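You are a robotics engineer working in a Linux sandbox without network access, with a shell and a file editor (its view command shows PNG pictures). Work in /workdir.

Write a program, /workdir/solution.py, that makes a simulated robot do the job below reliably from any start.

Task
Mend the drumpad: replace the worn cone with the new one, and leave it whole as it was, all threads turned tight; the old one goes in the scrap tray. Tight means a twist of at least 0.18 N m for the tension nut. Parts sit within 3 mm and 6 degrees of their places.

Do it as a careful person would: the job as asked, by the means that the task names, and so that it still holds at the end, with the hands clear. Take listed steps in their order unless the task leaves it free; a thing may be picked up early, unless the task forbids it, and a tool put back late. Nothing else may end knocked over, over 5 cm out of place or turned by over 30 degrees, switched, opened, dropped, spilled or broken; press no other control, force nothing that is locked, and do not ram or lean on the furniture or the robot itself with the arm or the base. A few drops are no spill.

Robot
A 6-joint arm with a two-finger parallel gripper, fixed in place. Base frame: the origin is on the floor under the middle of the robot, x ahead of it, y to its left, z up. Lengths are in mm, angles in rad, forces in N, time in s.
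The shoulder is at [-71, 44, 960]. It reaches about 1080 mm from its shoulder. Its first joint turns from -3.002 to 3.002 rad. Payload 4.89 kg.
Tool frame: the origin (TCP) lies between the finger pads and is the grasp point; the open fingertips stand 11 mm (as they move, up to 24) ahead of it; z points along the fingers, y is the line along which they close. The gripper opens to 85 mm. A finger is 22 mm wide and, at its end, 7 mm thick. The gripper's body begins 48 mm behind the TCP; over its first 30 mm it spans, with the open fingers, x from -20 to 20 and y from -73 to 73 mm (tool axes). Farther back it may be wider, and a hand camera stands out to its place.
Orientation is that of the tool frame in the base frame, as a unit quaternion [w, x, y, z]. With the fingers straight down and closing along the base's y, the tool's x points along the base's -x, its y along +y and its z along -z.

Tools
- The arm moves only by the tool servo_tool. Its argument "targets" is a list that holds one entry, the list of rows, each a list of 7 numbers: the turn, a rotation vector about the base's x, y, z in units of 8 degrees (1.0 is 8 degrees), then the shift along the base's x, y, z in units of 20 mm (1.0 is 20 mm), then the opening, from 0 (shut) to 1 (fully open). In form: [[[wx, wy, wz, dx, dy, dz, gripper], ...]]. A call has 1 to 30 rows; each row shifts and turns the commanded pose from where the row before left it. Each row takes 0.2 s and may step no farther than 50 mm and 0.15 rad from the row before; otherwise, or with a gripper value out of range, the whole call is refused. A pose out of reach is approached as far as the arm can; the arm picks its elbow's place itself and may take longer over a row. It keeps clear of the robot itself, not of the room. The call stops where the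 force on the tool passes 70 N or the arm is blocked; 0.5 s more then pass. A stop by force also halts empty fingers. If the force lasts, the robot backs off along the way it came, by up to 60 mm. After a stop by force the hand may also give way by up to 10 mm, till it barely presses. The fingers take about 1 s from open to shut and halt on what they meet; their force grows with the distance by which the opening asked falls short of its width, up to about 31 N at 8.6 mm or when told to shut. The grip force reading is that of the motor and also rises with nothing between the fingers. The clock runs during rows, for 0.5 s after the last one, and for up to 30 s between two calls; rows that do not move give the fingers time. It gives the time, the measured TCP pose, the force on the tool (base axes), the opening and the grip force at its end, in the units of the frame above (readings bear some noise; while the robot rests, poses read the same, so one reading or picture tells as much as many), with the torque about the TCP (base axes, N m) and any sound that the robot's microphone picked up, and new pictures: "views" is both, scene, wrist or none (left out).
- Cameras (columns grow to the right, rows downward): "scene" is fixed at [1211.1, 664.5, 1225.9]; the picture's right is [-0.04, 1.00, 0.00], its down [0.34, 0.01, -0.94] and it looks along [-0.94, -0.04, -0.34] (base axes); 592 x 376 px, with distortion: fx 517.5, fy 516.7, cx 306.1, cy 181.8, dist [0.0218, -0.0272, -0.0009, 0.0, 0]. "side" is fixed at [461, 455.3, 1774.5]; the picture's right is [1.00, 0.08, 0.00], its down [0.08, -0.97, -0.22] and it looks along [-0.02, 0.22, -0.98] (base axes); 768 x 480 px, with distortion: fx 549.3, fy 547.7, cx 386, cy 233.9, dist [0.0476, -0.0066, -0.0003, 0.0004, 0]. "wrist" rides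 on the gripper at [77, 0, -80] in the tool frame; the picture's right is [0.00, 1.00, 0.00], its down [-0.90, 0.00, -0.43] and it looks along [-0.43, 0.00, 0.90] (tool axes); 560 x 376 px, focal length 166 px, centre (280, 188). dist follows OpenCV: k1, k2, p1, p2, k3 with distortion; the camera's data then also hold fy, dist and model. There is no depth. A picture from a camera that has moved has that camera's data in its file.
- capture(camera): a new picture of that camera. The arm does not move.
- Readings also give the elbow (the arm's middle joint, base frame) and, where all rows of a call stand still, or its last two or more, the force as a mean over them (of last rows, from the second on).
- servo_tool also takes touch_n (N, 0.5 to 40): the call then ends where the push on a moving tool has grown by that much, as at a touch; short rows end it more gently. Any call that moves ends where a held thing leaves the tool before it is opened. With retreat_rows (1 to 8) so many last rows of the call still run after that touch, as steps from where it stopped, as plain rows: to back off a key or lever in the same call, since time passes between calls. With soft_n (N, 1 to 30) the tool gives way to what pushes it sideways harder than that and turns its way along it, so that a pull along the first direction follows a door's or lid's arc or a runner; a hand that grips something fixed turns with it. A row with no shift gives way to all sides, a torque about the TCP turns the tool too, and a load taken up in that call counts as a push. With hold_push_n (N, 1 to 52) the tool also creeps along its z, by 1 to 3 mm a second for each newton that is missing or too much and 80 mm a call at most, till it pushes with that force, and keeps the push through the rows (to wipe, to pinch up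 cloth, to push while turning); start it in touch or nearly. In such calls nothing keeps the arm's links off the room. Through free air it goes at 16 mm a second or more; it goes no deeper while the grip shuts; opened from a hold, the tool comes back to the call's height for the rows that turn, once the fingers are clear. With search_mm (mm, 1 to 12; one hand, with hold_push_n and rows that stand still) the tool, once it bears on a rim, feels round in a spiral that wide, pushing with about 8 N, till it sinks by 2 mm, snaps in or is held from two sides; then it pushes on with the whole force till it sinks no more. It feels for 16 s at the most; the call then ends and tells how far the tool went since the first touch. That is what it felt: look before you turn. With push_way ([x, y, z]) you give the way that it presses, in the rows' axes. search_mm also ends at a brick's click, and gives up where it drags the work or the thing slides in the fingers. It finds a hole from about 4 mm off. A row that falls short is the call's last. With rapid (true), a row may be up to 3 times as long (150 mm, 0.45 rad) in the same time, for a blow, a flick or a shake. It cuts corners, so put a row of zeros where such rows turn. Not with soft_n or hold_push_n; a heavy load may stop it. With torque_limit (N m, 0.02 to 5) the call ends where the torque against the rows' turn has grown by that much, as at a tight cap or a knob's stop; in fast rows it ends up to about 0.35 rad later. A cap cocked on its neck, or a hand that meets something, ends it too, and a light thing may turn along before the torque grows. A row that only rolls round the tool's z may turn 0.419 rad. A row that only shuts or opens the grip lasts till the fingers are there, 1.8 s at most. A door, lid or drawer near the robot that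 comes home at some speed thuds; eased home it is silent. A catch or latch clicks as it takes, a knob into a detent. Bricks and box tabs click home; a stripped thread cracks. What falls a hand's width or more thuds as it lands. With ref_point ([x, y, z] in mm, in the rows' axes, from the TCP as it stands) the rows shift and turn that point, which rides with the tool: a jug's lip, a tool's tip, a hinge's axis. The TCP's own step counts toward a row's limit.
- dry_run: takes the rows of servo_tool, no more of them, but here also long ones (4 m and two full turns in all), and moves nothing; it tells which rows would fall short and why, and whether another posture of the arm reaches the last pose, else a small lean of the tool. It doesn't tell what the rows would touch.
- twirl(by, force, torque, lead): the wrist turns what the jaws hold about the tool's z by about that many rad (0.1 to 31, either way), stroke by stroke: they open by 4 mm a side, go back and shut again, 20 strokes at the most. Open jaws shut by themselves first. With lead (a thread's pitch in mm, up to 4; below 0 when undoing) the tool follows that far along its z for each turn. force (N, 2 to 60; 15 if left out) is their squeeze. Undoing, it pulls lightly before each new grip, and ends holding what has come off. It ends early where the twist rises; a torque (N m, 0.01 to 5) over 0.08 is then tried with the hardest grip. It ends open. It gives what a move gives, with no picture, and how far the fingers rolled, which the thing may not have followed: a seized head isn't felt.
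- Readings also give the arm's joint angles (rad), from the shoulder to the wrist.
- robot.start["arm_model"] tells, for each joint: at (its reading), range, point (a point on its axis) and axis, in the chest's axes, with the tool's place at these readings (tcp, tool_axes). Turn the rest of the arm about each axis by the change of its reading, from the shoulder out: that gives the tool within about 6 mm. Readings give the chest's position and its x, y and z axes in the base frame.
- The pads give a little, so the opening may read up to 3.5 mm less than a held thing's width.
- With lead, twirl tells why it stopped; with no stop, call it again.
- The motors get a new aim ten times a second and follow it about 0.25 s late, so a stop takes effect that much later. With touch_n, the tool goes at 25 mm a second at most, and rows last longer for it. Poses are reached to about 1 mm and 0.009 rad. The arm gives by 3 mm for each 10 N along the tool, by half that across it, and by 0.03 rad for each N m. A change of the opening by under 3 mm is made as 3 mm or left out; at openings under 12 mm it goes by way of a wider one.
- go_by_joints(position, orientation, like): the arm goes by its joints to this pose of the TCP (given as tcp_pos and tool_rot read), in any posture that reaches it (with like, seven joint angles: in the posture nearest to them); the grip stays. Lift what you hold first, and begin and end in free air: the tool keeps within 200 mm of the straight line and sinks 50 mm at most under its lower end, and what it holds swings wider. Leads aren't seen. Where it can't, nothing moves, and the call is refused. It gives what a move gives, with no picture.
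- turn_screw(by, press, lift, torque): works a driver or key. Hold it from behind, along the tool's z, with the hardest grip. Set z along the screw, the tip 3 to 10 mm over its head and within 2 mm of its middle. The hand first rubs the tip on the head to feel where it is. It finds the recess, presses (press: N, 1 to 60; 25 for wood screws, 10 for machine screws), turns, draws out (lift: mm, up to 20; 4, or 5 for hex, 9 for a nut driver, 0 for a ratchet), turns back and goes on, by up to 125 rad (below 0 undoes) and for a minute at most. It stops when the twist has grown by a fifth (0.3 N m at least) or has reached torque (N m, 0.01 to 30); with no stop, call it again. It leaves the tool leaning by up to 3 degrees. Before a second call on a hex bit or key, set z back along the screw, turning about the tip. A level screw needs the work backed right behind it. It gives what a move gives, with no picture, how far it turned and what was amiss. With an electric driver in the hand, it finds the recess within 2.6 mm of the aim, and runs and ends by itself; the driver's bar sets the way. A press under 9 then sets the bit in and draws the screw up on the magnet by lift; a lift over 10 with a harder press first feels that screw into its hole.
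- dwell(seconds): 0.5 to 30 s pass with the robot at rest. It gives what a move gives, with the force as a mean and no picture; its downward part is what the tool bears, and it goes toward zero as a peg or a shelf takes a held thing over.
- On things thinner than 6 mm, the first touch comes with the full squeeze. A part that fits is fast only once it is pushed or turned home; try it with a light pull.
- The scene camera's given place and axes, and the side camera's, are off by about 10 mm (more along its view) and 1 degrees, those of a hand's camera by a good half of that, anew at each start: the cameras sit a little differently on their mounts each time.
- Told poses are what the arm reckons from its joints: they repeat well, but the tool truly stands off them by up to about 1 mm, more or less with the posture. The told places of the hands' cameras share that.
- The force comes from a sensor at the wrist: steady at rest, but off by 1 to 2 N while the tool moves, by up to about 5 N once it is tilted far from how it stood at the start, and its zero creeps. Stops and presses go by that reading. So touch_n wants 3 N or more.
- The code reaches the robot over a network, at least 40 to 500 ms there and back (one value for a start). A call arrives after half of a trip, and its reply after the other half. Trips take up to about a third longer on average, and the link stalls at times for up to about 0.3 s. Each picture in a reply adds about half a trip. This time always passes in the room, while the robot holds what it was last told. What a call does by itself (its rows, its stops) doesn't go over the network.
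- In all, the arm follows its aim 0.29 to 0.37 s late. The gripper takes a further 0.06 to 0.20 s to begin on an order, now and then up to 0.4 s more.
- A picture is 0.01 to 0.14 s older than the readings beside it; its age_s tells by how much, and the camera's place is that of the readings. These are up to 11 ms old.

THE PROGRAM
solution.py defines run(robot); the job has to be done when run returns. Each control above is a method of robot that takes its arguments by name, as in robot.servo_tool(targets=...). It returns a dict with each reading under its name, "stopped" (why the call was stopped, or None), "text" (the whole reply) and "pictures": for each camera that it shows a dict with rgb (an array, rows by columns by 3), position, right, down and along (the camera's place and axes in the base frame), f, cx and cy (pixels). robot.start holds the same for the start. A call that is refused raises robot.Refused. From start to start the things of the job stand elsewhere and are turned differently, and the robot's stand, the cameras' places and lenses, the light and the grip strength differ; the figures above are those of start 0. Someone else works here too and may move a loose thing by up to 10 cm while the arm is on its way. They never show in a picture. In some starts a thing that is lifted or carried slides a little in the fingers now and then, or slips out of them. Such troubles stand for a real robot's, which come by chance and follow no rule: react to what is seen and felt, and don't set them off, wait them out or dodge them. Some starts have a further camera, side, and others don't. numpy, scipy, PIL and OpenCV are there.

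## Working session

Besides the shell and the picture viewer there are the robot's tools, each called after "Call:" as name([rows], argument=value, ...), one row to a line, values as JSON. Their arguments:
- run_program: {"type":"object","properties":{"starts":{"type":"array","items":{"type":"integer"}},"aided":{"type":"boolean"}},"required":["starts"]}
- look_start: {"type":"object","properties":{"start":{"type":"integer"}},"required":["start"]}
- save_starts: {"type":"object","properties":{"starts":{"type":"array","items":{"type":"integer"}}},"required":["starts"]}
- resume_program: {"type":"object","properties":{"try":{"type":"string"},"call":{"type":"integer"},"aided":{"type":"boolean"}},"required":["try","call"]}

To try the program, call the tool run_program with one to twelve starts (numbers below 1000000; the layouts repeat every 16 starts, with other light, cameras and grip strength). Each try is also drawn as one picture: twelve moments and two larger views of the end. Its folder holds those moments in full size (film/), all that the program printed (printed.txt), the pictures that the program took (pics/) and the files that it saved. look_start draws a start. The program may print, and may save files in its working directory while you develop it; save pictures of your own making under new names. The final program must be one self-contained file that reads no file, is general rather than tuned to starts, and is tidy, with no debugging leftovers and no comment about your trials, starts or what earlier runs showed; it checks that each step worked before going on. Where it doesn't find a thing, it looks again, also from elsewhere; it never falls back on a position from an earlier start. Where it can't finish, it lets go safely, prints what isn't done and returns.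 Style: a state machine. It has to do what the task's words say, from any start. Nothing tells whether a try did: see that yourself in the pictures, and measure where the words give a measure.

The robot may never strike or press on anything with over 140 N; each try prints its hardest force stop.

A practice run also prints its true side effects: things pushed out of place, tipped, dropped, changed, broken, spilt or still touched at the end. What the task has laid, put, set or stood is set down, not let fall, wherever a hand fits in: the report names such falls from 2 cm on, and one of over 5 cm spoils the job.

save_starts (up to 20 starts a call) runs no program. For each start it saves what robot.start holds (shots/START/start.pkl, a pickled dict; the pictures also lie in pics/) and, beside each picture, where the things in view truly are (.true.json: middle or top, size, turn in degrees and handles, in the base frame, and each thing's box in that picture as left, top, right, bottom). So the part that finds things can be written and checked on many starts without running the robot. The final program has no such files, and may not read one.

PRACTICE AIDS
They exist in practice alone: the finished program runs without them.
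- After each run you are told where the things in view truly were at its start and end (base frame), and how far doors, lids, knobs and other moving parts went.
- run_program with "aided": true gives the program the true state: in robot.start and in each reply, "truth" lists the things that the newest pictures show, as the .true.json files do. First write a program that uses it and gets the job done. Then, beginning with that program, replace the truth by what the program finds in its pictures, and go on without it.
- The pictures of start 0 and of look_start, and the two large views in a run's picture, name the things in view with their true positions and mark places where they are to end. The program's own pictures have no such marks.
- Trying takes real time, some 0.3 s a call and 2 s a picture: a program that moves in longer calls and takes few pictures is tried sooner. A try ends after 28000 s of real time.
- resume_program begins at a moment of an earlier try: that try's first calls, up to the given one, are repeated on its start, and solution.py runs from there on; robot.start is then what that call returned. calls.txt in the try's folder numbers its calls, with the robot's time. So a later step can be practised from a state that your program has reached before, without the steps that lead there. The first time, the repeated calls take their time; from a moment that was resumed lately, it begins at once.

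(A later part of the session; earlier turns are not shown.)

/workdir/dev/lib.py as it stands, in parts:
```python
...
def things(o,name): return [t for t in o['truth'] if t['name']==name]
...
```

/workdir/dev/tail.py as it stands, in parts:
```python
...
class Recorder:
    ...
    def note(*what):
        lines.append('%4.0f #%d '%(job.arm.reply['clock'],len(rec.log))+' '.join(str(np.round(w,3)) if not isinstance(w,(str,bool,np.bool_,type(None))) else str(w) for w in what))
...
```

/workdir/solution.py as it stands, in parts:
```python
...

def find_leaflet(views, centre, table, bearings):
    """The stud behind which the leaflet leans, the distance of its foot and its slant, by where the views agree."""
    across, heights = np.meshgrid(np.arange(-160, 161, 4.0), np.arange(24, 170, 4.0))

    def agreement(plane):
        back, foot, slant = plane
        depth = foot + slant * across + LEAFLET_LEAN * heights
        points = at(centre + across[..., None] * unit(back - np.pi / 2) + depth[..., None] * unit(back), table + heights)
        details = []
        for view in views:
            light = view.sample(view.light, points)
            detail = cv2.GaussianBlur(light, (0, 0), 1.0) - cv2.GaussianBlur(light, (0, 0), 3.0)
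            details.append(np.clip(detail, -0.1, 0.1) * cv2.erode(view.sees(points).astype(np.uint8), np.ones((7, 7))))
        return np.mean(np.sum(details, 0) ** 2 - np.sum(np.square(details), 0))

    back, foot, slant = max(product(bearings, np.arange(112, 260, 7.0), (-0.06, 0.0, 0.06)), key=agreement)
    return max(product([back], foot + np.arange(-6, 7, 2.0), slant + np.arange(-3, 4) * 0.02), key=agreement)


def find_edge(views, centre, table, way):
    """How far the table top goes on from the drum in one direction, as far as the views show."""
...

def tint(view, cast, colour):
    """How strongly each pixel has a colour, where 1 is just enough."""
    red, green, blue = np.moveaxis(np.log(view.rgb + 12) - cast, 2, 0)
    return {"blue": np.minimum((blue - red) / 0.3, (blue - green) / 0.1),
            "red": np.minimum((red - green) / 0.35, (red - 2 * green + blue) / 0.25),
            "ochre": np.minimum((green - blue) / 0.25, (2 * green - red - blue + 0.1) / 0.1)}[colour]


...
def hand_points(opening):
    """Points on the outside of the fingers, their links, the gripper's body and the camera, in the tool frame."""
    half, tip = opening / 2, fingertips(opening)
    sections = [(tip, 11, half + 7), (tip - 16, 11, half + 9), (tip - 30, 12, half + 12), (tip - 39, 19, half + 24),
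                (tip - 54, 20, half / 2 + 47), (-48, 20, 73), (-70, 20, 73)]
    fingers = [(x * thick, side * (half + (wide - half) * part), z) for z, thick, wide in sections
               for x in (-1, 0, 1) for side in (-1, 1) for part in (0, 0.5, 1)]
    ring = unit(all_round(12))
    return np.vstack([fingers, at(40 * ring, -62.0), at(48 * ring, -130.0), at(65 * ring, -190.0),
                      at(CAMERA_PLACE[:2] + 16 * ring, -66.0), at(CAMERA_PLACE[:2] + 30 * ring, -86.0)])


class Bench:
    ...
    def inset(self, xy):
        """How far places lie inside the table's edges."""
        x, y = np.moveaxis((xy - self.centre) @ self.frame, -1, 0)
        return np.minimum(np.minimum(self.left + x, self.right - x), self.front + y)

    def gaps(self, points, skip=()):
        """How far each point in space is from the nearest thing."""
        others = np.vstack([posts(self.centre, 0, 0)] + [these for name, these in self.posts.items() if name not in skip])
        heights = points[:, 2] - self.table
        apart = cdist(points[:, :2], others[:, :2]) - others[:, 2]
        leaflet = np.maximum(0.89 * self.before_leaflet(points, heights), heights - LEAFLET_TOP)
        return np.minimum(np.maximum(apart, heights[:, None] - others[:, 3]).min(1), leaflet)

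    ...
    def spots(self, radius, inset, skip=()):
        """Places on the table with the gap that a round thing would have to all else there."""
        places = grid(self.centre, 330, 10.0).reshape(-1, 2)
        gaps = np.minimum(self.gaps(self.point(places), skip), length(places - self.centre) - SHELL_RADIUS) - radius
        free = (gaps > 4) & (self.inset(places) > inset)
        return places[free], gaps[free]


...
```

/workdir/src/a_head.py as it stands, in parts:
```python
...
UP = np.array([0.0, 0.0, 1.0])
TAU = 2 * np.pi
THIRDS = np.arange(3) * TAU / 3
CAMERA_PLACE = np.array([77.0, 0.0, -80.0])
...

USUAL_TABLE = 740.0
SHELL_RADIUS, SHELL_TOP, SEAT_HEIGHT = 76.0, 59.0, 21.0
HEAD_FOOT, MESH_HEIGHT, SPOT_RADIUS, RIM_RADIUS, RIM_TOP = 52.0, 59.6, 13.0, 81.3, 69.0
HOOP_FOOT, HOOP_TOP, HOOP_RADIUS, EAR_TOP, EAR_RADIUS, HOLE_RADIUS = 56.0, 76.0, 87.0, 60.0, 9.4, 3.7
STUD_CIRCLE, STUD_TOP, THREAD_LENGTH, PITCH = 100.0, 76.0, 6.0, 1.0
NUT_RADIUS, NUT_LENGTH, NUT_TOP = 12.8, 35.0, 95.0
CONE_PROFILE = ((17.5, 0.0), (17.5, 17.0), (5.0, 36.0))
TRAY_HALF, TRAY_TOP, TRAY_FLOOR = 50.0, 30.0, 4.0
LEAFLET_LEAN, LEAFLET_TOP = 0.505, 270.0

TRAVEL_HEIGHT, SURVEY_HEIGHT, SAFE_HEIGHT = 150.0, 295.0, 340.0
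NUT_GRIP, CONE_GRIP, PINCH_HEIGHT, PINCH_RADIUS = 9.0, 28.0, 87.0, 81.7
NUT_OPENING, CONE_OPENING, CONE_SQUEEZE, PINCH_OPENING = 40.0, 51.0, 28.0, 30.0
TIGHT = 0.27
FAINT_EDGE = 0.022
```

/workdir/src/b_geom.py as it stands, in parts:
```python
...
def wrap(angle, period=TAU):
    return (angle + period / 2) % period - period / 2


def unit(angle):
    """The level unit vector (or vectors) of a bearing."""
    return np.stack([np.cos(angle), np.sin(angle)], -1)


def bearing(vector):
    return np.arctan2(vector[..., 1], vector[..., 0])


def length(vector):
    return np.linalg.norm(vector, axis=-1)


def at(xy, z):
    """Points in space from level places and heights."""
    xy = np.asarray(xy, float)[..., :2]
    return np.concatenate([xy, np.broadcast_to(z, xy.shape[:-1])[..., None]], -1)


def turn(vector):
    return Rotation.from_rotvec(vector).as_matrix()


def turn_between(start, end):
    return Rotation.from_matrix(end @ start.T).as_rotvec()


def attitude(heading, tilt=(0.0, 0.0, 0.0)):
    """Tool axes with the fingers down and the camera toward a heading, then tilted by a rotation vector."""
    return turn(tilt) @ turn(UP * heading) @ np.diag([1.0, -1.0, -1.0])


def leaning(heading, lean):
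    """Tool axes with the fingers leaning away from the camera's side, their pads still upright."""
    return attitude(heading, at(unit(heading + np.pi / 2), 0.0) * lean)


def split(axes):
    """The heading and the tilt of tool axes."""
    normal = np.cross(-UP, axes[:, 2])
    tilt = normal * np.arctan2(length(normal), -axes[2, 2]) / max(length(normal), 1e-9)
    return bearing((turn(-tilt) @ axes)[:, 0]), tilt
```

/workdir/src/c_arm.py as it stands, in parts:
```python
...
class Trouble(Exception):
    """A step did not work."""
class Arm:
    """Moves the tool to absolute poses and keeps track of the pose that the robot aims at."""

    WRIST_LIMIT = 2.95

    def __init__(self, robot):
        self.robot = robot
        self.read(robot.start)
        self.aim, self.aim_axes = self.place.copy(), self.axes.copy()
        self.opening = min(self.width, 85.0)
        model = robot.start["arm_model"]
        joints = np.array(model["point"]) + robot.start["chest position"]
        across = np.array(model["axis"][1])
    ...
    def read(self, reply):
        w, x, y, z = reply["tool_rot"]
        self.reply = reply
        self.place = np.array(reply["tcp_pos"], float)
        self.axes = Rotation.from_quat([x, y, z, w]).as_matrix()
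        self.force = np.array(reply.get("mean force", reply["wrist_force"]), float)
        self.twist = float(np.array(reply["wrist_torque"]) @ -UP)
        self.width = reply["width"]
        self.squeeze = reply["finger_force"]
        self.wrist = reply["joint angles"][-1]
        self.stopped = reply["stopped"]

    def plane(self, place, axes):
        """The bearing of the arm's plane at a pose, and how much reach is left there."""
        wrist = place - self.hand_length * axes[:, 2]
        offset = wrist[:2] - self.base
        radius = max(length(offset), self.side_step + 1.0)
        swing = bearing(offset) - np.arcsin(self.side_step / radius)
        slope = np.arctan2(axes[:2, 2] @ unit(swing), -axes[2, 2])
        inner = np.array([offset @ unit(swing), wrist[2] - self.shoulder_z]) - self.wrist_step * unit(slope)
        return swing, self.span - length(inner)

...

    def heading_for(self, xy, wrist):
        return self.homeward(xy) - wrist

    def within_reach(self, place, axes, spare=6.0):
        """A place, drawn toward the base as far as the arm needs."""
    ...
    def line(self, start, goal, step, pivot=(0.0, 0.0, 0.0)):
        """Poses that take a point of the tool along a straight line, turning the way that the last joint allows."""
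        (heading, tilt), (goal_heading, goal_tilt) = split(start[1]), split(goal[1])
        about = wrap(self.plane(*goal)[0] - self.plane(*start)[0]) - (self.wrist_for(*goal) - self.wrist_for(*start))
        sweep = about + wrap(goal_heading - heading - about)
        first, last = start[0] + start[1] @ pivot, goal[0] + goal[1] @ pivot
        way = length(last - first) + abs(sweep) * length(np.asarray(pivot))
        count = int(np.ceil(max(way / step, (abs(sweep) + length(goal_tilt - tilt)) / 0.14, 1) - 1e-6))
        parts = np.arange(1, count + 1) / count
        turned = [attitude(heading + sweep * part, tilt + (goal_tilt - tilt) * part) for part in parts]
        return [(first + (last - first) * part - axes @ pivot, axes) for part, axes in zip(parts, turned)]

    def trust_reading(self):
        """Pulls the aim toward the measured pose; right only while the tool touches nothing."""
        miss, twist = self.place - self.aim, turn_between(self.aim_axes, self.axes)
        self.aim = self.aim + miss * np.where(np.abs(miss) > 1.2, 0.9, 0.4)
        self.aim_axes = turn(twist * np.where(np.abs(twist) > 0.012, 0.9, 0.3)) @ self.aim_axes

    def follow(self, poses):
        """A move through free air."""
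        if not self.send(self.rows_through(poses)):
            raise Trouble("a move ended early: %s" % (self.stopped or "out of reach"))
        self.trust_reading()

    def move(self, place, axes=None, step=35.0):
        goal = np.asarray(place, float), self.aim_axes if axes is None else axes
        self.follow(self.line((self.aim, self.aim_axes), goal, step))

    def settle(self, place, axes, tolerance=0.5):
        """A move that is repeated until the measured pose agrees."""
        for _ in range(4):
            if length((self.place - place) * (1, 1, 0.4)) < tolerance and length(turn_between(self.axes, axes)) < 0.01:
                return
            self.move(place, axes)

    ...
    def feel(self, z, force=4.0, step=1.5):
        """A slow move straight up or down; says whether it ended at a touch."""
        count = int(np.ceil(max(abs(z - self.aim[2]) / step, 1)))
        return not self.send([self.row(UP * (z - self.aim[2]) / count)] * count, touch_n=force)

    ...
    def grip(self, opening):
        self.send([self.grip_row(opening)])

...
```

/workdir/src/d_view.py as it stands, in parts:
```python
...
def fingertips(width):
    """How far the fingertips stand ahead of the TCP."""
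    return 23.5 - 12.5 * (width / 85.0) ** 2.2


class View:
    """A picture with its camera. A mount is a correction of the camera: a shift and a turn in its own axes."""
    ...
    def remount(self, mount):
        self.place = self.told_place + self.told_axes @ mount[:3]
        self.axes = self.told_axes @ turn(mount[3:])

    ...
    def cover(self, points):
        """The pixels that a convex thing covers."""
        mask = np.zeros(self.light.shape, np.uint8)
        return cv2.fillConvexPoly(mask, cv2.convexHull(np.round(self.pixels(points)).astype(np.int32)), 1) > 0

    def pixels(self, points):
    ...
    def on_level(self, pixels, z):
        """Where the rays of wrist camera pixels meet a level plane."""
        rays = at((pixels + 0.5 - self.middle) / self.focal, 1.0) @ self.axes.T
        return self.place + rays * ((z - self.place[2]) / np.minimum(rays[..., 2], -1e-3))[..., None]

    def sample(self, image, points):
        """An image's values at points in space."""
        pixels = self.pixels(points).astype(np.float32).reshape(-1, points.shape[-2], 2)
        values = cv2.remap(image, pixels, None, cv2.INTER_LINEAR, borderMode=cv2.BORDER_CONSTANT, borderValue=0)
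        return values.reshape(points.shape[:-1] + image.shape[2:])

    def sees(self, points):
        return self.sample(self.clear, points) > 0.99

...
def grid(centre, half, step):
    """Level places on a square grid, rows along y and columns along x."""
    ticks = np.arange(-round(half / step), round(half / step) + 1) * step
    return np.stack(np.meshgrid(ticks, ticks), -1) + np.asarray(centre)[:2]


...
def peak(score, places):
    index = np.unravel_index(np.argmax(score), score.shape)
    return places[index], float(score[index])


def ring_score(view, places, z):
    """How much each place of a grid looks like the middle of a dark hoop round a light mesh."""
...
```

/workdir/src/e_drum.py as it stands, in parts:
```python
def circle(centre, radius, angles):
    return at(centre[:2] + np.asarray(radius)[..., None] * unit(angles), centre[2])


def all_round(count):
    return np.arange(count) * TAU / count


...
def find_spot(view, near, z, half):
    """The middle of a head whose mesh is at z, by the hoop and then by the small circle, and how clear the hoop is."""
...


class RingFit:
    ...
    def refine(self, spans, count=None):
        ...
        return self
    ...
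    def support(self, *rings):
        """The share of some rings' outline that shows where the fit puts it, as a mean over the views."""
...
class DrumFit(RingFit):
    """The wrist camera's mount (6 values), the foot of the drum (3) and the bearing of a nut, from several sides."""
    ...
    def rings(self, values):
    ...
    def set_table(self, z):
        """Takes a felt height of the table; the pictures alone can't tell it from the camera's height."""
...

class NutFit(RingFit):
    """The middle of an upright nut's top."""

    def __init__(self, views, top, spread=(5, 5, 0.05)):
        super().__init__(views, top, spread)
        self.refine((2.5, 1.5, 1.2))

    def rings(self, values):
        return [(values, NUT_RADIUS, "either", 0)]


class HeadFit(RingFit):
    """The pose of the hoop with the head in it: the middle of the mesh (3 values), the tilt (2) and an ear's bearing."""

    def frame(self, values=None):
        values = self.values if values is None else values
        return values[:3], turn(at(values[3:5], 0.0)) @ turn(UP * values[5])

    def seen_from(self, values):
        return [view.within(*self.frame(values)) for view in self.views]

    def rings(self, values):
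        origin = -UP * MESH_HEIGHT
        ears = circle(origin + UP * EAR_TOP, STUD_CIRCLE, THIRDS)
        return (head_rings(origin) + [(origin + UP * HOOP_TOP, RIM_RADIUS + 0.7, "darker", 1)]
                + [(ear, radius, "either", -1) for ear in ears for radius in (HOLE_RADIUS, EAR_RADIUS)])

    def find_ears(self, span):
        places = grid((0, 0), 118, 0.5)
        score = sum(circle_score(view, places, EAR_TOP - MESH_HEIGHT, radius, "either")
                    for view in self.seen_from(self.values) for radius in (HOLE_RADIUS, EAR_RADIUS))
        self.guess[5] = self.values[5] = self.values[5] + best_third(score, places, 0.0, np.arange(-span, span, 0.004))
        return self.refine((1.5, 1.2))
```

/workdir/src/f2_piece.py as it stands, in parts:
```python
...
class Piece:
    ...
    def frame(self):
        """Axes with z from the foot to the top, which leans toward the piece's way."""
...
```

View /workdir/v/a.png

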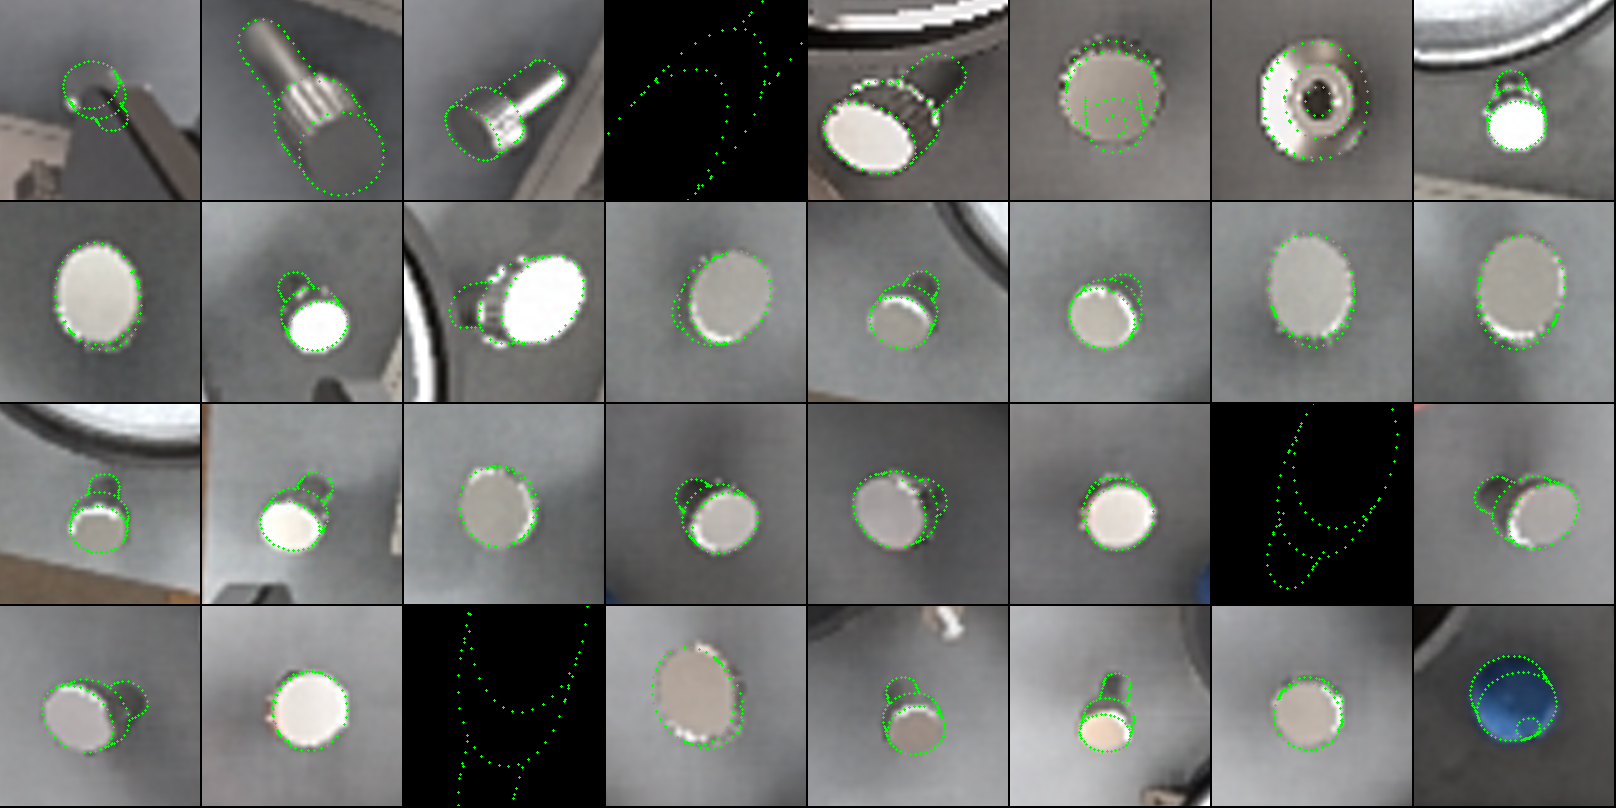

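```bash
cd /workdir; cp -r src dev/src_v1; rm src/f2_piece.py src/f_things.py; python - <<'E'
import re
s=open('src/a_head.py').read()
s=s[:s.index('USUAL_TABLE')]+'''USUAL_TABLE = 740.0
SHELL_RADIUS, SHELL_TOP, SHELL_FLOOR, CUP_FLOOR, CUP_TOP = 76.0, 59.0, 3.0, 21.0, 31.0
HEAD_FOOT, MESH_HEIGHT, SPOT_RADIUS, RIM_RADIUS, RIM_TOP = 52.0, 59.6, 13.0, 81.3, 69.0
HOOP_TOP, HOOP_RADIUS, EAR_TOP, EAR_RADIUS, HOLE_RADIUS = 76.0, 87.0, 60.0, 9.4, 3.7
STUD_CIRCLE, STUD_TOP, THREAD_LENGTH, PITCH = 100.0, 76.0, 6.0, 1.0
NUT_RADIUS, NUT_LENGTH, NUT_TOP = 12.8, 35.0, 95.0
TRAY_HALF, TRAY_TOP, TRAY_FLOOR = 50.0, 30.0, 4.0
LEAFLET_LEAN, LEAFLET_TOP = 0.505, 270.0

CARRY_HEIGHT, TRAVEL_HEIGHT, SEARCH_HEIGHT, SAFE_HEIGHT = 80.0, 150.0, 240.0, 340.0
TURNING_HEIGHT, TURNING_OPENING = 104.0, 40.0
PINCH_HEIGHT, PINCH_RADIUS, PINCH_OPENING = 85.5, 81.7, 30.0
TIGHT = 0.27
FAINT_EDGE = 0.022
MOST_TROUBLES = 16

NUTS = ("first nut", "second nut", "third nut")
'''
open('src/a_head.py','w').write(s)

s=open('src/c_arm.py').read()
a,b=s.index('    def plane(self'),s.index('    def heading_for')
s=s[:a]+'''    def holds(self):
        return self.width > 3 and self.squeeze > 2

    def wrist_frame(self, place, axes):
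        """The middle of the wrist at a pose, the bearing of the arm's plane and the axis of the last joint but one."""
        wrist = place - self.hand_length * axes[:, 2]
        offset = wrist[:2] - self.base
        swing = bearing(offset) - np.arcsin(self.side_step / max(length(offset), self.side_step + 1.0))
        slope = np.arctan2(axes[:2, 2] @ unit(swing), -axes[2, 2])
        return wrist, swing, at(np.cos(slope) * unit(swing), np.sin(slope))

    def housings(self, place, axes):
        """The middles of the wrist's three housings, the one at the forearm last."""
        wrist, swing, outward = self.wrist_frame(place, axes)
        inner = wrist - self.wrist_step * outward
        return np.array([wrist, inner, inner - self.side_step * at(unit(swing + np.pi / 2), 0.0)])

    def reach_left(self, place, axes):
        return self.span - length(self.housings(place, axes)[2] - at(self.base, self.shoulder_z))

    def wrist_for(self, place, axes):
        inward = -self.wrist_frame(place, axes)[2]
        return np.arctan2(-inward @ axes[:, 1], inward @ axes[:, 0])

    def reaches(self, place, axes, rise):
        """Whether the arm can come down to a pose from some way above it."""
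        off_stand = length(self.wrist_frame(place, axes)[0][:2] - self.base) > self.STAND_RADIUS
        return (off_stand and abs(self.wrist_for(place, axes)) < self.WRIST_LIMIT
                and min(self.reach_left(place, axes), self.reach_left(place + UP * rise, axes)) > 4.5)

    def homeward(self, xy):
        """The heading at which the last joint stands in the middle of its range."""
        return self.wrist_frame(at(xy, 0.0), attitude(0.0))[1] + np.pi

'''+s[b:]
s=s.replace('    WRIST_LIMIT = 2.95\n','    WRIST_LIMIT, STAND_RADIUS = 2.95, 470.0\n')
s=s.replace('''        about = wrap(self.plane(*goal)[0] - self.plane(*start)[0]) - (self.wrist_for(*goal) - self.wrist_for(*start))
''','''        about = wrap(self.homeward(goal[0]) - self.homeward(start[0])) - (self.wrist_for(*goal) - self.wrist_for(*start))
''')
s=s.replace('''        self.force = np.array(reply.get("mean force", reply["wrist_force"]), float)
''','')
open('src/c_arm.py','w').write(s)

s=open('src/e_drum.py').read()
a,b=s.index('class NutFit'),s.index('class HeadFit')
s=s[:a]+s[b:]
open('src/e_drum.py','w').write(s)
old=open('dev/src_v1/f_things.py').read()
open('/tmp/leaf.py','w').write(old[old.index('def find_leaflet'):old.index('def tint')])
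E
cat > src/f_things.py <<'E'


# ---------------------------------------------------------------- the things

def posts(xy, radius, top):
    """Upright cylinders that stand for a thing when poses are planned: x, y, radius and the z of the top."""
    xy = np.reshape(xy, (-1, 2))
    return np.column_stack([xy, np.broadcast_to(radius, len(xy)), np.broadcast_to(top, len(xy))])


def strokes_of(curves):
    return np.vstack([np.stack([curve[:-1], curve[1:]], 1) for curve in curves])


def closed_ring(radius, height):
    return at(radius * unit(np.linspace(0, TAU, int(min(2.5 * radius, 70)) + 4)), height)


class Thing:
    """A rigid thing at a pose. Subclasses give its contour as short strokes and points on its outside, in its own axes."""

    colour = None

    def __init__(self, name, middle=(0.0, 0.0, 0.0), way=0.0):
        self.name, self.middle, self.axes = name, np.array(middle, float), turn(UP * way)

    def posed(self, middle, axes):
        other = copy(self)
        other.middle, other.axes = middle, axes
        return other

    @property
    def tilt(self):
        return np.arccos(np.clip(self.axes[2, 2], -1, 1))

    @property
    def way(self):
        """The bearing of the x axis; a thing that is not upright leans that way."""
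        return bearing(self.axes[:, 1]) - np.pi / 2

    def points(self):
        return self.middle + self.outside() @ self.axes.T

    def match(self, views, shifts=np.zeros((1, 3))):
        """How well the contour lies on edges, with the thing shifted by each of some vectors."""
        score, total = np.zeros(len(shifts)), 0.0
        for view in views:
            strokes = self.middle + self.contour((view.place - self.middle) @ self.axes) @ self.axes.T
            ends = view.pixels(strokes[view.sees(strokes).all(1)]).astype(np.float32)
            if len(ends):
                steps = ends[:, 1] - ends[:, 0]
                moves = (view.pixels(self.middle + shifts) - view.pixels(self.middle)).astype(np.float32)
                edges = cv2.remap(view.edges, ends.mean(1) + moves[:, None], None, cv2.INTER_LINEAR)
                score -= np.tensordot(edges, unit(2 * bearing(steps)) * length(steps)[:, None], 2)
                total += length(steps).sum()
        return score / np.sqrt((total + 30) * 100 * len(views))

    def adjusted(self, views, half, step, turns=(0.0,)):
        """The best match nearby, shifted on the level and turned, with its score."""
        shifts = at(grid((0, 0), half, step).reshape(-1, 2), 0.0)
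        turned = [turn(UP * change) @ self.axes for change in turns]
        scores = np.array([self.posed(self.middle, axes).match(views, shifts) for axes in turned])
        row, column = np.unravel_index(np.argmax(scores), scores.shape)
        return self.posed(self.middle + shifts[column], turned[row]), float(scores[row, column])


class Tray(Thing):
    colour, CLEAR = "red", 0.3

    @staticmethod
    def rim(half):
        ways = unit(np.linspace(0, TAU, 73))
        return at(half * ways / np.sum(ways ** 12, 1)[:, None] ** (1 / 12), TRAY_TOP)

    def contour(self, eye):
        return strokes_of([self.rim(TRAY_HALF), self.rim(TRAY_HALF - 3)])

    def outside(self):
        return self.rim(TRAY_HALF - 2)

    def posts(self):
        return posts(self.points()[:, :2], 4, self.middle[2] + TRAY_TOP)

    def contains(self, point):
        return np.abs((point - self.middle) @ self.axes)[:2].max() < TRAY_HALF - 6

    def recognised(self, views, place, half):
        tray = self.posed(place, np.eye(3)).adjusted(views, half, 2.0, all_round(96)[:24])[0]
        return tray.adjusted(views, 3, 0.5, np.arange(-3, 4) * 0.02)


class Piece(Thing):
    """A small turned part that rests at one of some tilts.

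    Its profile gives radius and height from the foot up. A hold gives, for one of those tilts, a height on the
    piece's axis, the place of that point between the pads, the width there and the leans of the hand, the best first.
    """

    def __init__(self, name, colour=None):
        super().__init__(name)
        self.colour = colour
        self.radii, self.heights = np.array(self.PROFILE).T
        self.half = self.heights[-1] / 2

    def resting(self, place, tilt=0.0, way=0.0):
        lowest = np.min((self.heights - self.half) * np.cos(tilt) - self.radii * np.sin(tilt))
        return self.posed(place - UP * lowest, turn(UP * way) @ turn([0.0, tilt, 0.0]))

    def resting_tilt(self):
        return min(self.HOLDS, key=lambda tilt: abs(tilt - self.tilt))

    def lies(self):
        return 0 < self.resting_tilt() < np.pi

    def point(self, height):
        return self.middle + self.axes[:, 2] * (height - self.half)

    def outside(self):
        return np.vstack([at(radius * unit(all_round(12)), height - self.half) for radius, height in self.PROFILE])

    def posts(self):
        middles = np.array([self.point(height) for height in self.heights])
        return posts(middles[:, :2], self.radii + 1, middles[:, 2] + self.radii * np.sin(self.tilt))

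    def contour(self, eye):
        eye = eye + UP * self.half
        curves = [closed_ring(*rim) for rim in self.RIMS]
        for (r0, h0), (r1, h1) in zip(self.PROFILE, self.PROFILE[1:]):
            cosine = (r0 + (r1 - r0) / max(h1 - h0, 1e-6) * (eye[2] - h0)) / max(length(eye[:2]), 1e-6)
            for side in (-1, 1) if abs(cosine) < 1 and h1 > h0 else ():
                way = unit(bearing(eye) + side * np.arccos(cosine))
                curves.append(np.linspace(at(r0 * way, h0), at(r1 * way, h1), int((h1 - h0) / 2.5) + 2))
        strokes = strokes_of(curves)
        middles = strokes.mean(1, keepdims=True)
        rays = middles + (eye - middles) / length(eye - middles)[..., None] * np.arange(1.5, 44, 1.5)[:, None]
        hidden = length(rays[..., :2]) < np.interp(rays[..., 2], self.heights, self.radii, 0, 0) - 0.6
        return strokes[~hidden.any(1)] - UP * self.half

    def fitted(self, views, half):
        turns = np.arange(-3, 4) if self.lies() else np.zeros(1)
        return self.adjusted(views, half, 1.0, turns * 0.1)[0].adjusted(views, 1.5, 0.25, turns * 0.03)

    def recognised(self, views, place, half):
        """The resting pose near a place that matches best, with its score."""
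        poses = [self.resting(place, tilt) for tilt in self.HOLDS]
        rough = [pose.adjusted(views, half, 1.5, all_round(24 if pose.lies() else 1))[0] for pose in poses]
        return max((piece.fitted(views, 3) for piece in rough), key=lambda found: found[1])


class Nut(Piece):
    PROFILE = ((7.1, 0.0), (7.1, 24.0), (NUT_RADIUS, 24.0), (NUT_RADIUS, NUT_LENGTH))
    RIMS = ((3.0, 0.0), PROFILE[0], *PROFILE[2:])
    HOLDS = {0.0: (38.0, (0.0, 0.0, 0.0), 25.6, (0.0, 0.14, 0.28, -0.14, -0.28, 0.4, -0.4)),
             1.33: (29.5, (-3.0, 0.0, 15.0), 25.6, (-0.84, -0.72, -0.95, -0.62, -0.3, 0.0, 0.3)),
             np.pi: (7.5, (-5.0, 0.0, 17.7), 14.2, (0.7, 0.62, 0.3, 0.0, -0.3))}
    LET_GO_TILTS, OPENING, SQUEEZE, CLEAR, FAINT = (0.0, 0.1, 1.55), 46.0, 0.0, 0.17, 0.12


class Cone(Piece):
    PROFILE = RIMS = ((17.5, 0.0), (17.5, 17.0), (5.0, 36.0))
    HOLDS = {0.0: (12.0, (0.0, 0.0, 16.0), 29.0, (0.0, 0.12, 0.22, 0.35, -0.22, 0.5, -0.35, -0.5)),
             np.pi / 2: (10.0, (-3.0, 0.0, 11.5), 29.0, (-0.84, -0.72, -0.6, -0.3, 0.0, 0.3)),
             2.15: (10.0, (-3.0, 0.0, 11.5), 29.0, (-0.95, -0.6, -0.3, 0.0, 0.3))}
    LET_GO_TILTS, OPENING, SQUEEZE, CLEAR, FAINT = (0.0, 0.3, 0.55, np.pi / 2), 50.0, 28.0, 0.25, 0.2


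class Head(Thing):
    """The mesh head with the hoop on it. Its middle is that of the mesh, and its x axis points at an ear."""

    CLEAR = 0.6

    def contour(self, eye):
        return strokes_of([closed_ring(SPOT_RADIUS, 0.0), closed_ring(HOOP_RADIUS, HOOP_TOP - MESH_HEIGHT),
                           closed_ring(RIM_RADIUS, RIM_TOP - MESH_HEIGHT)])

    def outside(self):
        return np.vstack([closed_ring(HOOP_RADIUS, HEAD_FOOT - MESH_HEIGHT), closed_ring(45.0, 0.0)[::4],
                          at((STUD_CIRCLE + EAR_RADIUS) * unit(THIRDS), EAR_TOP - MESH_HEIGHT - 4)])

    def posts(self):
        rim = self.middle + closed_ring(PINCH_RADIUS, HOOP_TOP - MESH_HEIGHT) @ self.axes.T
        ears = self.middle + at(STUD_CIRCLE * unit(THIRDS), 0.0) @ self.axes.T
        return np.vstack([posts(rim[:, :2], 6, rim[:, 2]), posts(ears[:, :2], 10, ears[:, 2]), posts(self.middle[:2], 78, self.middle[2])])

    def fitted(self, views, spread, ear_span):
        """The pose that fits the outlines best, and how much of the small circle shows there."""
        ear, tilt = split(self.axes @ np.diag([1.0, -1.0, -1.0]))
        fit = HeadFit(views, [*self.middle, *tilt[:2], ear], spread).refine((4, 2.5, 1.5), 4).find_ears(ear_span)
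        self.supports = [fit.support(k) for k in range(10)]
        return self.posed(*fit.frame()), fit.support(0)

    def recognised(self, views, place, half):
        z = place[2] + MESH_HEIGHT - HEAD_FOOT
        middle = max((find_spot(view, place, z, half) for view in views), key=lambda found: found[1])[0]
        return self.posed(at(middle, z), turn(UP * self.way)).fitted(views, [4, 4, 3, 0.03, 0.03, 0.1], TAU / 6)

    def pinch_pose(self, pinch):
        """The pose of the hand that holds hoop and head beside an ear, with the camera over that ear."""
        third, side = pinch
        way = THIRDS[third] - side * np.pi / 6
        return self.middle + self.axes @ at(PINCH_RADIUS * unit(way), PINCH_HEIGHT - MESH_HEIGHT), self.axes @ attitude(way + side * np.pi / 2)
E
cat > src/g_bench.py <<'E'


# ---------------------------------------------------------------- the bench

E
cat /tmp/leaf.py >> src/g_bench.py; cat >> src/g_bench.py <<'E'
def hand_points(opening):
    """Points on the outside of the fingers, their links, the gripper's body and the camera, in the tool frame."""
    half, tip = opening / 2, fingertips(opening)
    sections = [(tip, 11, half + 7), (tip - 16, 11, half + 9), (tip - 30, 12, half + 12), (tip - 39, 19, half + 24),
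                (tip - 54, 20, half / 2 + 47), (-48, 20, 73), (-70, 20, 73)]
    fingers = [(x * thick, side * (half + (wide - half) * part), z) for z, thick, wide in sections
               for x in (-1, 0, 1) for side in (-1, 1) for part in (0, 0.5, 1)]
    ring = unit(all_round(12))
    return np.vstack([fingers, at(40 * ring, -62.0), at(48 * ring, -130.0), at(55 * ring, -190.0),
                      at(CAMERA_PLACE[:2] + 16 * ring, -66.0), at(CAMERA_PLACE[:2] + 30 * ring, -86.0)])


class Bench:
    """The table, the drum's shell, the leaflet that leans behind it and the things whose places are known."""

    def __init__(self, fit, views):
        self.centre, self.table = fit.values[6:8].copy(), fit.values[8]
        self.back, self.foot, self.slant = find_leaflet(views, self.centre, self.table, fit.values[9] + THIRDS)
        self.left, self.front, self.right = (find_edge(views, self.centre, self.table, self.back + k * np.pi / 2) for k in (1, 2, 3))
        ring = circle(self.point(self.centre), np.array([[140.0], [160.0], [180.0]]), all_round(60))
        tints = [(np.log(view.sample(view.rgb, ring) + 12) - view.sample(view.light, ring)[..., None])[view.sees(ring)] for view in views]
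        self.cast = np.median(np.vstack(tints), axis=0)
        self.build()

    def build(self):
        centre, table, ways = self.centre, self.table, unit(self.back + THIRDS)
        self.frame = np.array([unit(self.back - np.pi / 2), unit(self.back)]).T
        self.studs = dict(zip(NUTS, centre + STUD_CIRCLE * ways))
        self.whole_head = Head("head", self.point(centre, MESH_HEIGHT), self.back)
        self.things = {}
        self.posts = {"cup": posts(centre, 21, table + CUP_TOP), "shell": np.vstack([
            posts(centre + 73 * unit(all_round(60)), 4, table + SHELL_TOP),
            posts([self.beside(x, -100) for x in (-18, 0, 18)], 16, table + 8),
            posts([self.beside(x, 0) for x in range(-60, 61, 12)], 12, table + CUP_FLOOR - 3),
            posts(centre + 86 * ways, 13, table + 46), posts(centre + STUD_CIRCLE * ways, 9, table + HEAD_FOOT),
            posts(centre + STUD_CIRCLE * ways, 4, table + STUD_TOP)])}

    def put(self, thing):
        self.things[thing.name], self.posts[thing.name] = thing, thing.posts()

    def remove(self, name):
        self.posts.pop(name, None)
        return self.things.pop(name, None)

    def point(self, xy, height=0.0):
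        return at(xy, self.table + height)

    def beside(self, right, back):
        return self.centre + self.frame @ (right, back)

    def before_leaflet(self, points, height=0.0):
        x, y = np.moveaxis((points[..., :2] - self.centre) @ self.frame, -1, 0)
        return self.foot + self.slant * x + LEAFLET_LEAN * height - y

    def inset(self, points):
        """How far places lie inside the table's edges."""
        x, y = np.moveaxis((points[..., :2] - self.centre) @ self.frame, -1, 0)
        return np.minimum(np.minimum(self.left + x, self.right - x), self.front + y)

    def gaps(self, points, skip=()):
        """How far each point in space is from the nearest thing."""
        others = np.vstack([posts(self.centre, 0, 0)] + [these for name, these in self.posts.items() if name not in skip])
        heights = points[:, 2] - self.table
        apart = cdist(points[:, :2], others[:, :2]) - others[:, 2]
        leaflet = np.maximum(0.89 * self.before_leaflet(points, heights), heights - LEAFLET_TOP)
        return np.minimum(np.maximum(apart, points[:, 2:] - others[:, 3]).min(1), leaflet)

    def floor(self, xy):
        """The point of whatever bears a small thing at a level place."""
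        head, tray = self.things.get("head"), self.things.get("tray")
        if head and length(xy[:2] - head.middle[:2]) < RIM_RADIUS:
            return at(xy, head.middle[2])
        if length(xy[:2] - self.centre) < SHELL_RADIUS:
            return self.point(xy, CUP_FLOOR if length(xy[:2] - self.centre) < 16 else SHELL_FLOOR)
        return self.point(xy, TRAY_FLOOR if tray and tray.contains(self.point(xy)) else 0.0)

    def spots(self, radius, inset, skip=()):
        """Places on the table with the gap that a round thing would have to all else there."""
        places = grid(self.centre, 330, 10.0).reshape(-1, 2)
        gaps = np.minimum(self.gaps(self.point(places), skip), length(places - self.centre) - SHELL_RADIUS) - radius
        free = (gaps > 4) & (self.inset(places) > inset)
        if "tray" in self.things:
            free &= length(places - self.things["tray"].middle[:2]) > TRAY_HALF
        return places[free], gaps[free]

    def bare(self, view):
        """The pixels that show the table top, but for things whose places aren't known."""
        points = view.on_level(np.moveaxis(np.indices(view.light.shape)[::-1], 0, -1), self.table)
        mask = (self.inset(points) > 7) & (self.before_leaflet(points) > 6) & (length(points[..., :2] - self.centre) > SHELL_RADIUS)
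        for x, y, radius, top in np.vstack(list(self.posts.values())):
            mask &= ~view.cover(np.vstack([circle(at((x, y), z), radius + 4, all_round(8)) for z in (self.table, top + 2)]))
        if "tray" in self.things:
            mask &= ~view.cover(self.things["tray"].points())
        return mask

    def tinted(self, view, colour):
        red, green, blue = np.moveaxis(np.log(view.rgb + 12) - self.cast, 2, 0)
        return {"blue": (blue - red > 0.3) & (blue - green > 0.1),
                "red": (red - green > 0.35) & (red - 2 * green + blue > 0.25),
                "ochre": (green - blue > 0.25) & (2 * green > red + blue)}[colour]

    def leads(self, thing, views):
        """Places near which a thing may be, each with how far round it to look."""
        places = grid(self.centre, 400, 2.0)
        points = self.point(places, 18.0)
        if isinstance(thing, Head):
            signs = sum(ring_score(view, places, self.table + HOOP_TOP - HEAD_FOOT) for view in views)
        else:
            marks = [self.tinted(view, thing.colour) if thing.colour else length(view.edges) * self.bare(view) for view in views]
            signs = sum(view.sample(mark.astype(np.float32) * view.clear, points) for view, mark in zip(views, marks))
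        signs = ndimage.gaussian_filter(signs * (self.inset(places) > 0) * (self.before_leaflet(places) > 0), 14 if isinstance(thing, Tray) else 4)
        peaks = (signs == ndimage.maximum_filter(signs, 15)) & (signs > 0.15 * signs.max())
        found = [(self.floor(xy) if isinstance(thing, Piece) else self.point(xy), 20) for xy in places[peaks][np.argsort(-signs[peaks])][:6]]
        if isinstance(thing, Nut):
            found += [(self.floor(self.things[name].middle), half) for name, half in (("head", 66), ("tray", 36)) if name in self.things]
        return found
E
cat > src/h_job.py <<'E'


# ---------------------------------------------------------------- the job

class Job:
    """The state machine. Each state does one step, checks it and names the next state.

    An errand takes one thing to one place. Trouble leads to the state "recover", which may put further errands first.
    """

    DELIVERIES = {"table": "put_aside", "tray": "scrap_cone", "cup": "seat_cone", "drum": "fit_head", "stud": "start_nut"}

    def __init__(self, robot):
        self.robot, self.arm = robot, Arm(robot)
        self.errands = [(name, "table") for name in (*NUTS, "head")]
        self.errands += [("worn cone", "tray"), ("new cone", "cup"), ("head", "drum")] + [(name, "stud") for name in NUTS[::-1]]
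        self.drum_leads, self.drum_foot, self.first_view = [], None, None
        self.mount, self.bench = np.zeros(6), None
        self.turns = dict.fromkeys(NUTS, 0.0)
        self.missing, self.just_found = {}, None
        self.held, self.grasp = None, None
        self.pinch, self.head_aside = None, None

    # ------------------------------------------------------------ moving and looking

    def view(self):
        picture = self.robot.capture(camera="wrist")["pictures"]["wrist"]
        return View(picture, self.mount, self.arm.width)

    def room(self, place, axes, opening, skip=()):
        """How far the hand and the wrist are from the nearest thing at a pose; only the fingers may come near the table."""
        bench, hand, housings = self.bench, hand_points(opening), self.arm.housings(place, axes)
        points = place + hand @ axes.T
        over_table = np.maximum(housings[:, 2] - bench.table, -bench.inset(housings))
        return min(bench.gaps(points, skip).min(), points[hand[:, 2] < -20, 2].min() - bench.table - 6,
                   min(bench.gaps(housings).min(), over_table.min()) - 70)

    def clear(self, place, axes):
        load = self.bench.gaps(self.load_at(place, axes).points()).min() if self.held else np.inf
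        return min(self.room(place, axes, max(self.arm.width, self.arm.opening)), load) > 9

    def travel(self, goal, axes):
        """Goes up, across and down to a pose, and carries a load no higher than it has to."""
        arm = self.arm
        pivot = self.grasp[0] if self.held else np.zeros(3)
        stops = [(arm.aim, arm.aim_axes), (goal, axes)]
        if length(goal[:2] - arm.aim[:2]) > 6 or length(turn_between(arm.aim_axes, axes)) > 0.2:
            for z in self.bench.table + np.arange(CARRY_HEIGHT if self.held else TRAVEL_HEIGHT, SAFE_HEIGHT + 60, 10):
                tops = [(arm.within_reach(at(place, z), way) if place[2] < z else place, way) for place, way in stops]
                if all(self.clear(*pose) for pose in tops + arm.line(*tops, 12.0, pivot)):
                    break
            else:
                raise Trouble("the hand has no free way")
            stops[1:1] = [top for top, stop in zip(tops, stops) if top[0][2] > stop[0][2]]
        poses = []
        for start, end in zip(stops, stops[1:]):
            poses += arm.line(start, end, 35.0, pivot) + [end] * (0 if end is stops[-1] else 2)
        arm.follow(poses)

    def look_from(self, xy, height, wrist):
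        arm = self.arm
        arm.opening = 85.0
        axes = attitude(arm.heading_for(xy, wrist))
        place = arm.within_reach(self.bench.point(xy, height), axes)
        while not self.clear(place, axes) and place[2] < self.bench.table + SAFE_HEIGHT:
            place = arm.within_reach(place + at(-8 * unit(self.bench.back), 8.0), axes)
        self.travel(place, axes)
        return self.view()

    def look_round(self, xy, height, wrists=(-1.57, 1.57)):
        return [self.look_from(xy, height, wrist) for wrist in sorted(wrists, reverse=bool(self.arm.wrist > 0))]

    # ------------------------------------------------------------ holding

    def load_at(self, place, axes):
        return self.held.posed(place + axes @ self.grasp[0], axes @ self.grasp[1])

    def hand_for(self, load):
        axes = load.axes @ self.grasp[1].T
        return load.middle - axes @ self.grasp[0], axes

    def hold(self, thing):
        self.bench.remove(thing.name)
        self.held, self.grasp = thing, ((thing.middle - self.arm.place) @ self.arm.axes, self.arm.axes.T @ thing.axes)

    def check_grip(self):
        if not self.arm.holds():
            raise Trouble("the %s left the fingers" % self.held.name)

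    def lower(self, place, axes, above):
        """Takes the open hand down to a grip from some way above it."""
        self.arm.settle(place + UP * above, axes)
        if self.arm.feel(place[2], 6.0, 4.5):
            raise Trouble("the fingers met something on their way down")
        self.arm.trust_reading()
        self.arm.settle(place, axes, 0.6)

    def set_down(self, load, above, below):
        """Lowers the held thing until it touches, and says how far above the expected height that was."""
        place, axes = self.hand_for(load)
        self.arm.settle(place + UP * above, axes, 0.4)
        touched = self.arm.feel(place[2] - below, 3.5, 1.2)
        self.check_grip()
        if touched and self.arm.place[2] > place[2] + above - 1:
            touched = self.arm.feel(place[2] - below, 3.5, 1.2)
        if not touched:
            raise Trouble("nothing bears the %s" % self.held.name)
        return self.arm.place[2] - place[2]

    def release(self, thing, opening, rise):
        self.arm.grip(opening)
        self.held = None
        self.bench.put(thing)
        self.arm.trust_reading()
        self.arm.move(self.arm.within_reach(self.arm.aim + UP * rise, self.arm.aim_axes, 2.0), step=15.0)

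    def lose(self, thing):
        self.bench.remove(thing.name)
        self.turns.pop(thing.name, None)
        self.missing[thing.name] = thing
        return "choose"

    def done(self):
        del self.errands[0]
        return "choose"

    # ------------------------------------------------------------ getting to know the bench

    def find_drum(self):
        arm = self.arm
        if not self.drum_leads:
            places = grid(arm.base, 1100, 4.0)
            cameras = [View(picture) for name, picture in self.robot.start["pictures"].items() if name != "wrist"]
            score = sum(ndimage.maximum_filter(ring_score(view, places, USUAL_TABLE + 73), 13) for view in cameras)
            score = ndimage.uniform_filter(score, 13) * (length(places - arm.base) > arm.STAND_RADIUS)
            for _ in range(4):
                self.drum_leads.append(peak(score, places)[0])
                score *= length(places - self.drum_leads[-1]) > 150
        near = self.drum_leads.pop(0)
        arm.opening = 85.0
        radius, z = max(length(arm.place[:2] - arm.base), 530.0), max(arm.place[2], USUAL_TABLE + SAFE_HEIGHT)
        arm.move(arm.within_reach(at(arm.place, z), arm.aim_axes))
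        arm.move(arm.within_reach(at(arm.base + radius * unit(bearing(arm.place[:2] - arm.base)), z), arm.aim_axes))
        stand = arm.base + min(radius, 750.0) * unit(bearing(near - arm.base))
        arm.swing(at(stand, z), attitude(arm.heading_for(stand, -np.pi / 2)))
        self.mount = np.zeros(6)
        self.first_view = self.view()
        middle, score = find_spot(self.first_view, near, USUAL_TABLE + MESH_HEIGHT, 140)
        if score < 0.3:
            raise Trouble("the drum is not in view")
        self.drum_foot = at(middle, USUAL_TABLE)
        return "measure_drum"

    def measure_drum(self):
        arm, foot = self.arm, self.drum_foot
        home = arm.homeward(foot)
        views = []
        for way, offset, height, wrist in ((0, 40, 320, -1.57), (0, 40, 320, 1.57), (1.57, 90, 205, 1.57),
                                           (0, -25, 160, 0.0), (-1.57, 90, 205, -1.57), (0, 60, 175, -2.6)):
            xy = foot[:2] + offset * unit(home + way)
            axes = attitude(arm.heading_for(xy, wrist))
            arm.move(arm.within_reach(at(xy, foot[2] + height), axes), axes)
            views.append(self.view())
        fit = DrumFit(views, foot)
        self.note("drum", fit.values, fit.support(0), fit.support(3, 4, 5))
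        if fit.support(0) < 0.3 or fit.support(3, 4, 5) < 0.9:
            raise Trouble("the drum's outline is not clear")
        top = min((ring[0] for ring in fit.rings(fit.values)[3:]), key=lambda top: length(top[:2] - arm.base))
        arm.opening = 0.0
        arm.move(top + UP * 60, attitude(arm.heading_for(top, -2.6)))
        arm.settle(top + UP * (fingertips(0) + 20), arm.aim_axes, 1.0)
        if not arm.feel(top[2] + fingertips(0) - 20, 3.5, 1.2):
            raise Trouble("no nut is felt where one is seen")
        fit.set_table(arm.place[2] - fingertips(0) - NUT_TOP)
        arm.move(arm.aim + UP * 30)
        self.mount = fit.values[:6]
        self.first_view.remount(self.mount)
        bench = self.bench = Bench(fit, [self.first_view] + views)
        self.note("bench", bench.table, bench.foot, bench.slant, bench.left, bench.front, bench.right)
        bench.put(bench.whole_head)
        for name in NUTS:
            bench.put(self.on_stud(name, 0.0))
        for thing in (Tray("tray", bench.point(bench.centre)), Cone("new cone", "blue").resting(bench.point(bench.centre))):
            found, score = self.sightings(thing, views[:2])[0]
            self.note("first", found.name, found.middle, score)
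            bench.put(found)
            if score < thing.CLEAR:
                self.lose(found)
        return "choose"

    def sightings(self, thing, views):
        """Poses that a thing may have, each with its score, the best first."""
        found = [thing.recognised(views, place, half) for place, half in self.bench.leads(thing, views)]
        return sorted(found + [(thing, -1.0)], key=lambda sighting: -sighting[1])

    def search(self):
        """Looks for a missing thing, first where it was and then from other places, and takes a close look at what turns up."""
        bench, thing = self.bench, next(iter(self.missing.values()))
        for xy in (thing.middle[:2], bench.beside(-150, -20), bench.beside(20, -110), bench.beside(140, 30)):
            views = self.look_round(xy, SEARCH_HEIGHT)
            if thing.name in NUTS and self.on_stud(thing.name, THREAD_LENGTH).fitted(views, 1)[1] > 2 * thing.CLEAR:
                self.turns[thing.name] = THREAD_LENGTH / PITCH
                return self.found(self.on_stud(thing.name, THREAD_LENGTH))
            for rough, score in self.sightings(thing, views)[:2]:
                self.note("lead", rough.name, rough.middle, rough.tilt, score)
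                if score > thing.CLEAR / 2:
                    place = bench.floor(rough.middle) if isinstance(thing, Piece) else bench.point(rough.middle)
                    found, score = rough.recognised(self.look_round(place, TRAVEL_HEIGHT, (-2.1, 0.0, 2.1)), place, 15)
                    self.note("close", found.middle, found.tilt, found.way, score)
                    if score > thing.CLEAR:
                        return self.found(found)
        raise Trouble("the %s is nowhere to be seen" % thing.name)

    def found(self, thing):
        del self.missing[thing.name]
        self.bench.put(thing)
        self.just_found = thing.name
        return "choose"

    def choose(self):
        if self.missing:
            return "search"
        if not self.errands:
            return "inspect"
        name, goal = self.errands[0]
        if name == "head":
            return "make_room" if goal == "table" else "take_head"
        if name in self.turns:
            return "undo_nut" if goal == "table" else "drive_nut"
        if self.bench.things[name].resting_tilt() and goal != "table":
            self.errands.insert(0, (name, "table"))
        return "take_piece"

    # ------------------------------------------------------------ loose nuts and cones

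    def grips(self, piece):
        """Poses of the hand that can take a piece, each with its merit and with the piece as the hand sees it."""
        arm, tilt = self.arm, piece.resting_tilt()
        height, between_pads, _, leans = piece.HOLDS[tilt]
        in_cup = length(piece.middle[:2] - self.bench.centre) < 5 and piece.middle[2] < self.bench.table + HEAD_FOOT
        target = piece.point(height) + UP * (4.5 if in_cup else 0.0)
        headings = piece.way + np.array([np.pi, 0.0]) if piece.lies() else arm.heading_for(target, np.arange(-14, 15) * 0.2)
        for lean, (index, heading) in product(leans, enumerate(headings)):
            backward = piece.lies() and index > 0
            axes = leaning(heading, lean)
            place = target - axes @ between_pads
            if not (backward and lean < -0.4) and arm.reaches(place, axes, 45):
                room = self.room(place, axes, piece.OPENING, (piece.name, "cup") if in_cup else (piece.name,))
                merit = min(room, 14) - 14 * abs(lean - leans[0]) - 5 * backward - 0.2 * abs(arm.wrist_for(place, axes) - arm.wrist)
                if room > -3:
                    way = piece.way if piece.lies() else heading
                    yield merit, place, axes, piece.posed(piece.middle, turn(UP * (way - piece.way)) @ piece.axes)

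    def take_piece(self):
        arm, (name, goal) = self.arm, self.errands[0]
        grips = list(self.grips(self.bench.things[name]))
        if not grips:
            raise Trouble("the hand has no room at the %s" % name)
        merit, place, axes, piece = max(grips, key=lambda grip: grip[0])
        above = piece.points()[:, 2].max() + 6 - (place + hand_points(piece.OPENING) @ axes.T)[:, 2].min()
        arm.opening = piece.OPENING
        self.travel(place + UP * above, axes)
        arm.settle(place + UP * above, axes, 1.0)
        seen, score = piece.adjusted([self.view()], 4, 0.25)
        self.note("hover", name, merit, split(axes)[1], seen.middle - piece.middle, score)
        agrees, just_found = score > piece.FAINT and length(seen.middle - piece.middle) < 3.5, self.just_found == name
        self.just_found = None
        if agrees and not just_found:
            place, piece = place + (seen.middle - piece.middle) / 2, piece.posed((seen.middle + piece.middle) / 2, piece.axes)
        elif not just_found:
            return self.lose(piece)
        self.lower(place, axes, above)
        arm.grip(piece.SQUEEZE)
        if not arm.holds() or abs(arm.width - piece.HOLDS[piece.resting_tilt()][2]) > 4.5:
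            raise Trouble("the grip on the %s reads %.1f mm" % (name, arm.width))
        self.hold(piece.posed(piece.middle - arm.axes[:, 1] * ((piece.middle - arm.place) @ arm.axes[:, 1]), piece.axes))
        arm.move(arm.aim + UP * 14, step=7.0)
        self.check_grip()
        return self.DELIVERIES[goal]

    def ways_to_put(self, place, tilt, skip=()):
        """Poses in which the held piece can be let go at a place, each with the room that the hand has there."""
        for way in all_round(30):
            load = self.held.resting(place, tilt, way)
            pose = self.hand_for(load)
            if self.arm.reaches(*pose, 50):
                room = self.room(*pose, self.held.OPENING, skip)
                yield min(room, 16) - 0.5 * abs(self.arm.wrist_for(*pose) - self.arm.wrist), load

    def spot_aside(self):
        """The pose for the held piece on the table: upright if this grip allows it, else so that the next grip gets further."""
        bench, piece = self.bench, self.held
        places, gaps = bench.spots(18, 32)
        if ("head", "table") in self.errands and self.head_aside is None:
            self.plan_head()
        free = length(places - self.head_aside.middle[:2]) > 150 if ("head", "table") in self.errands or "worn cone" in bench.things and self.head_is_aside() else np.ones(len(places), bool)
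        cost = length(places - self.arm.place[:2]) / 8 - np.minimum(gaps, 36) - np.minimum(bench.inset(places), 70) / 3
        places = places[free][np.argsort(cost[free])]
        for tilt in [tilt for tilt in piece.LET_GO_TILTS if tilt < piece.tilt - 0.3] + [piece.resting_tilt()]:
            if self.room(*self.hand_for(piece.resting(bench.point(bench.centre), tilt)), piece.OPENING, bench.posts) < 8 and False:
                continue
            for xy in places[:240:2]:
                for room, load in sorted(self.ways_to_put(bench.point(xy), tilt), key=lambda way: -way[0])[:6]:
                    at_rest = load.resting(bench.point(xy), load.resting_tilt(), load.way)
                    if room > 8 and (not load.resting_tilt() or any(grip[0] > 9 for grip in self.grips(at_rest))):
                        return load, at_rest
        raise Trouble("the table has no room for the %s" % piece.name)
E
echo
```

```text
(no output)
```

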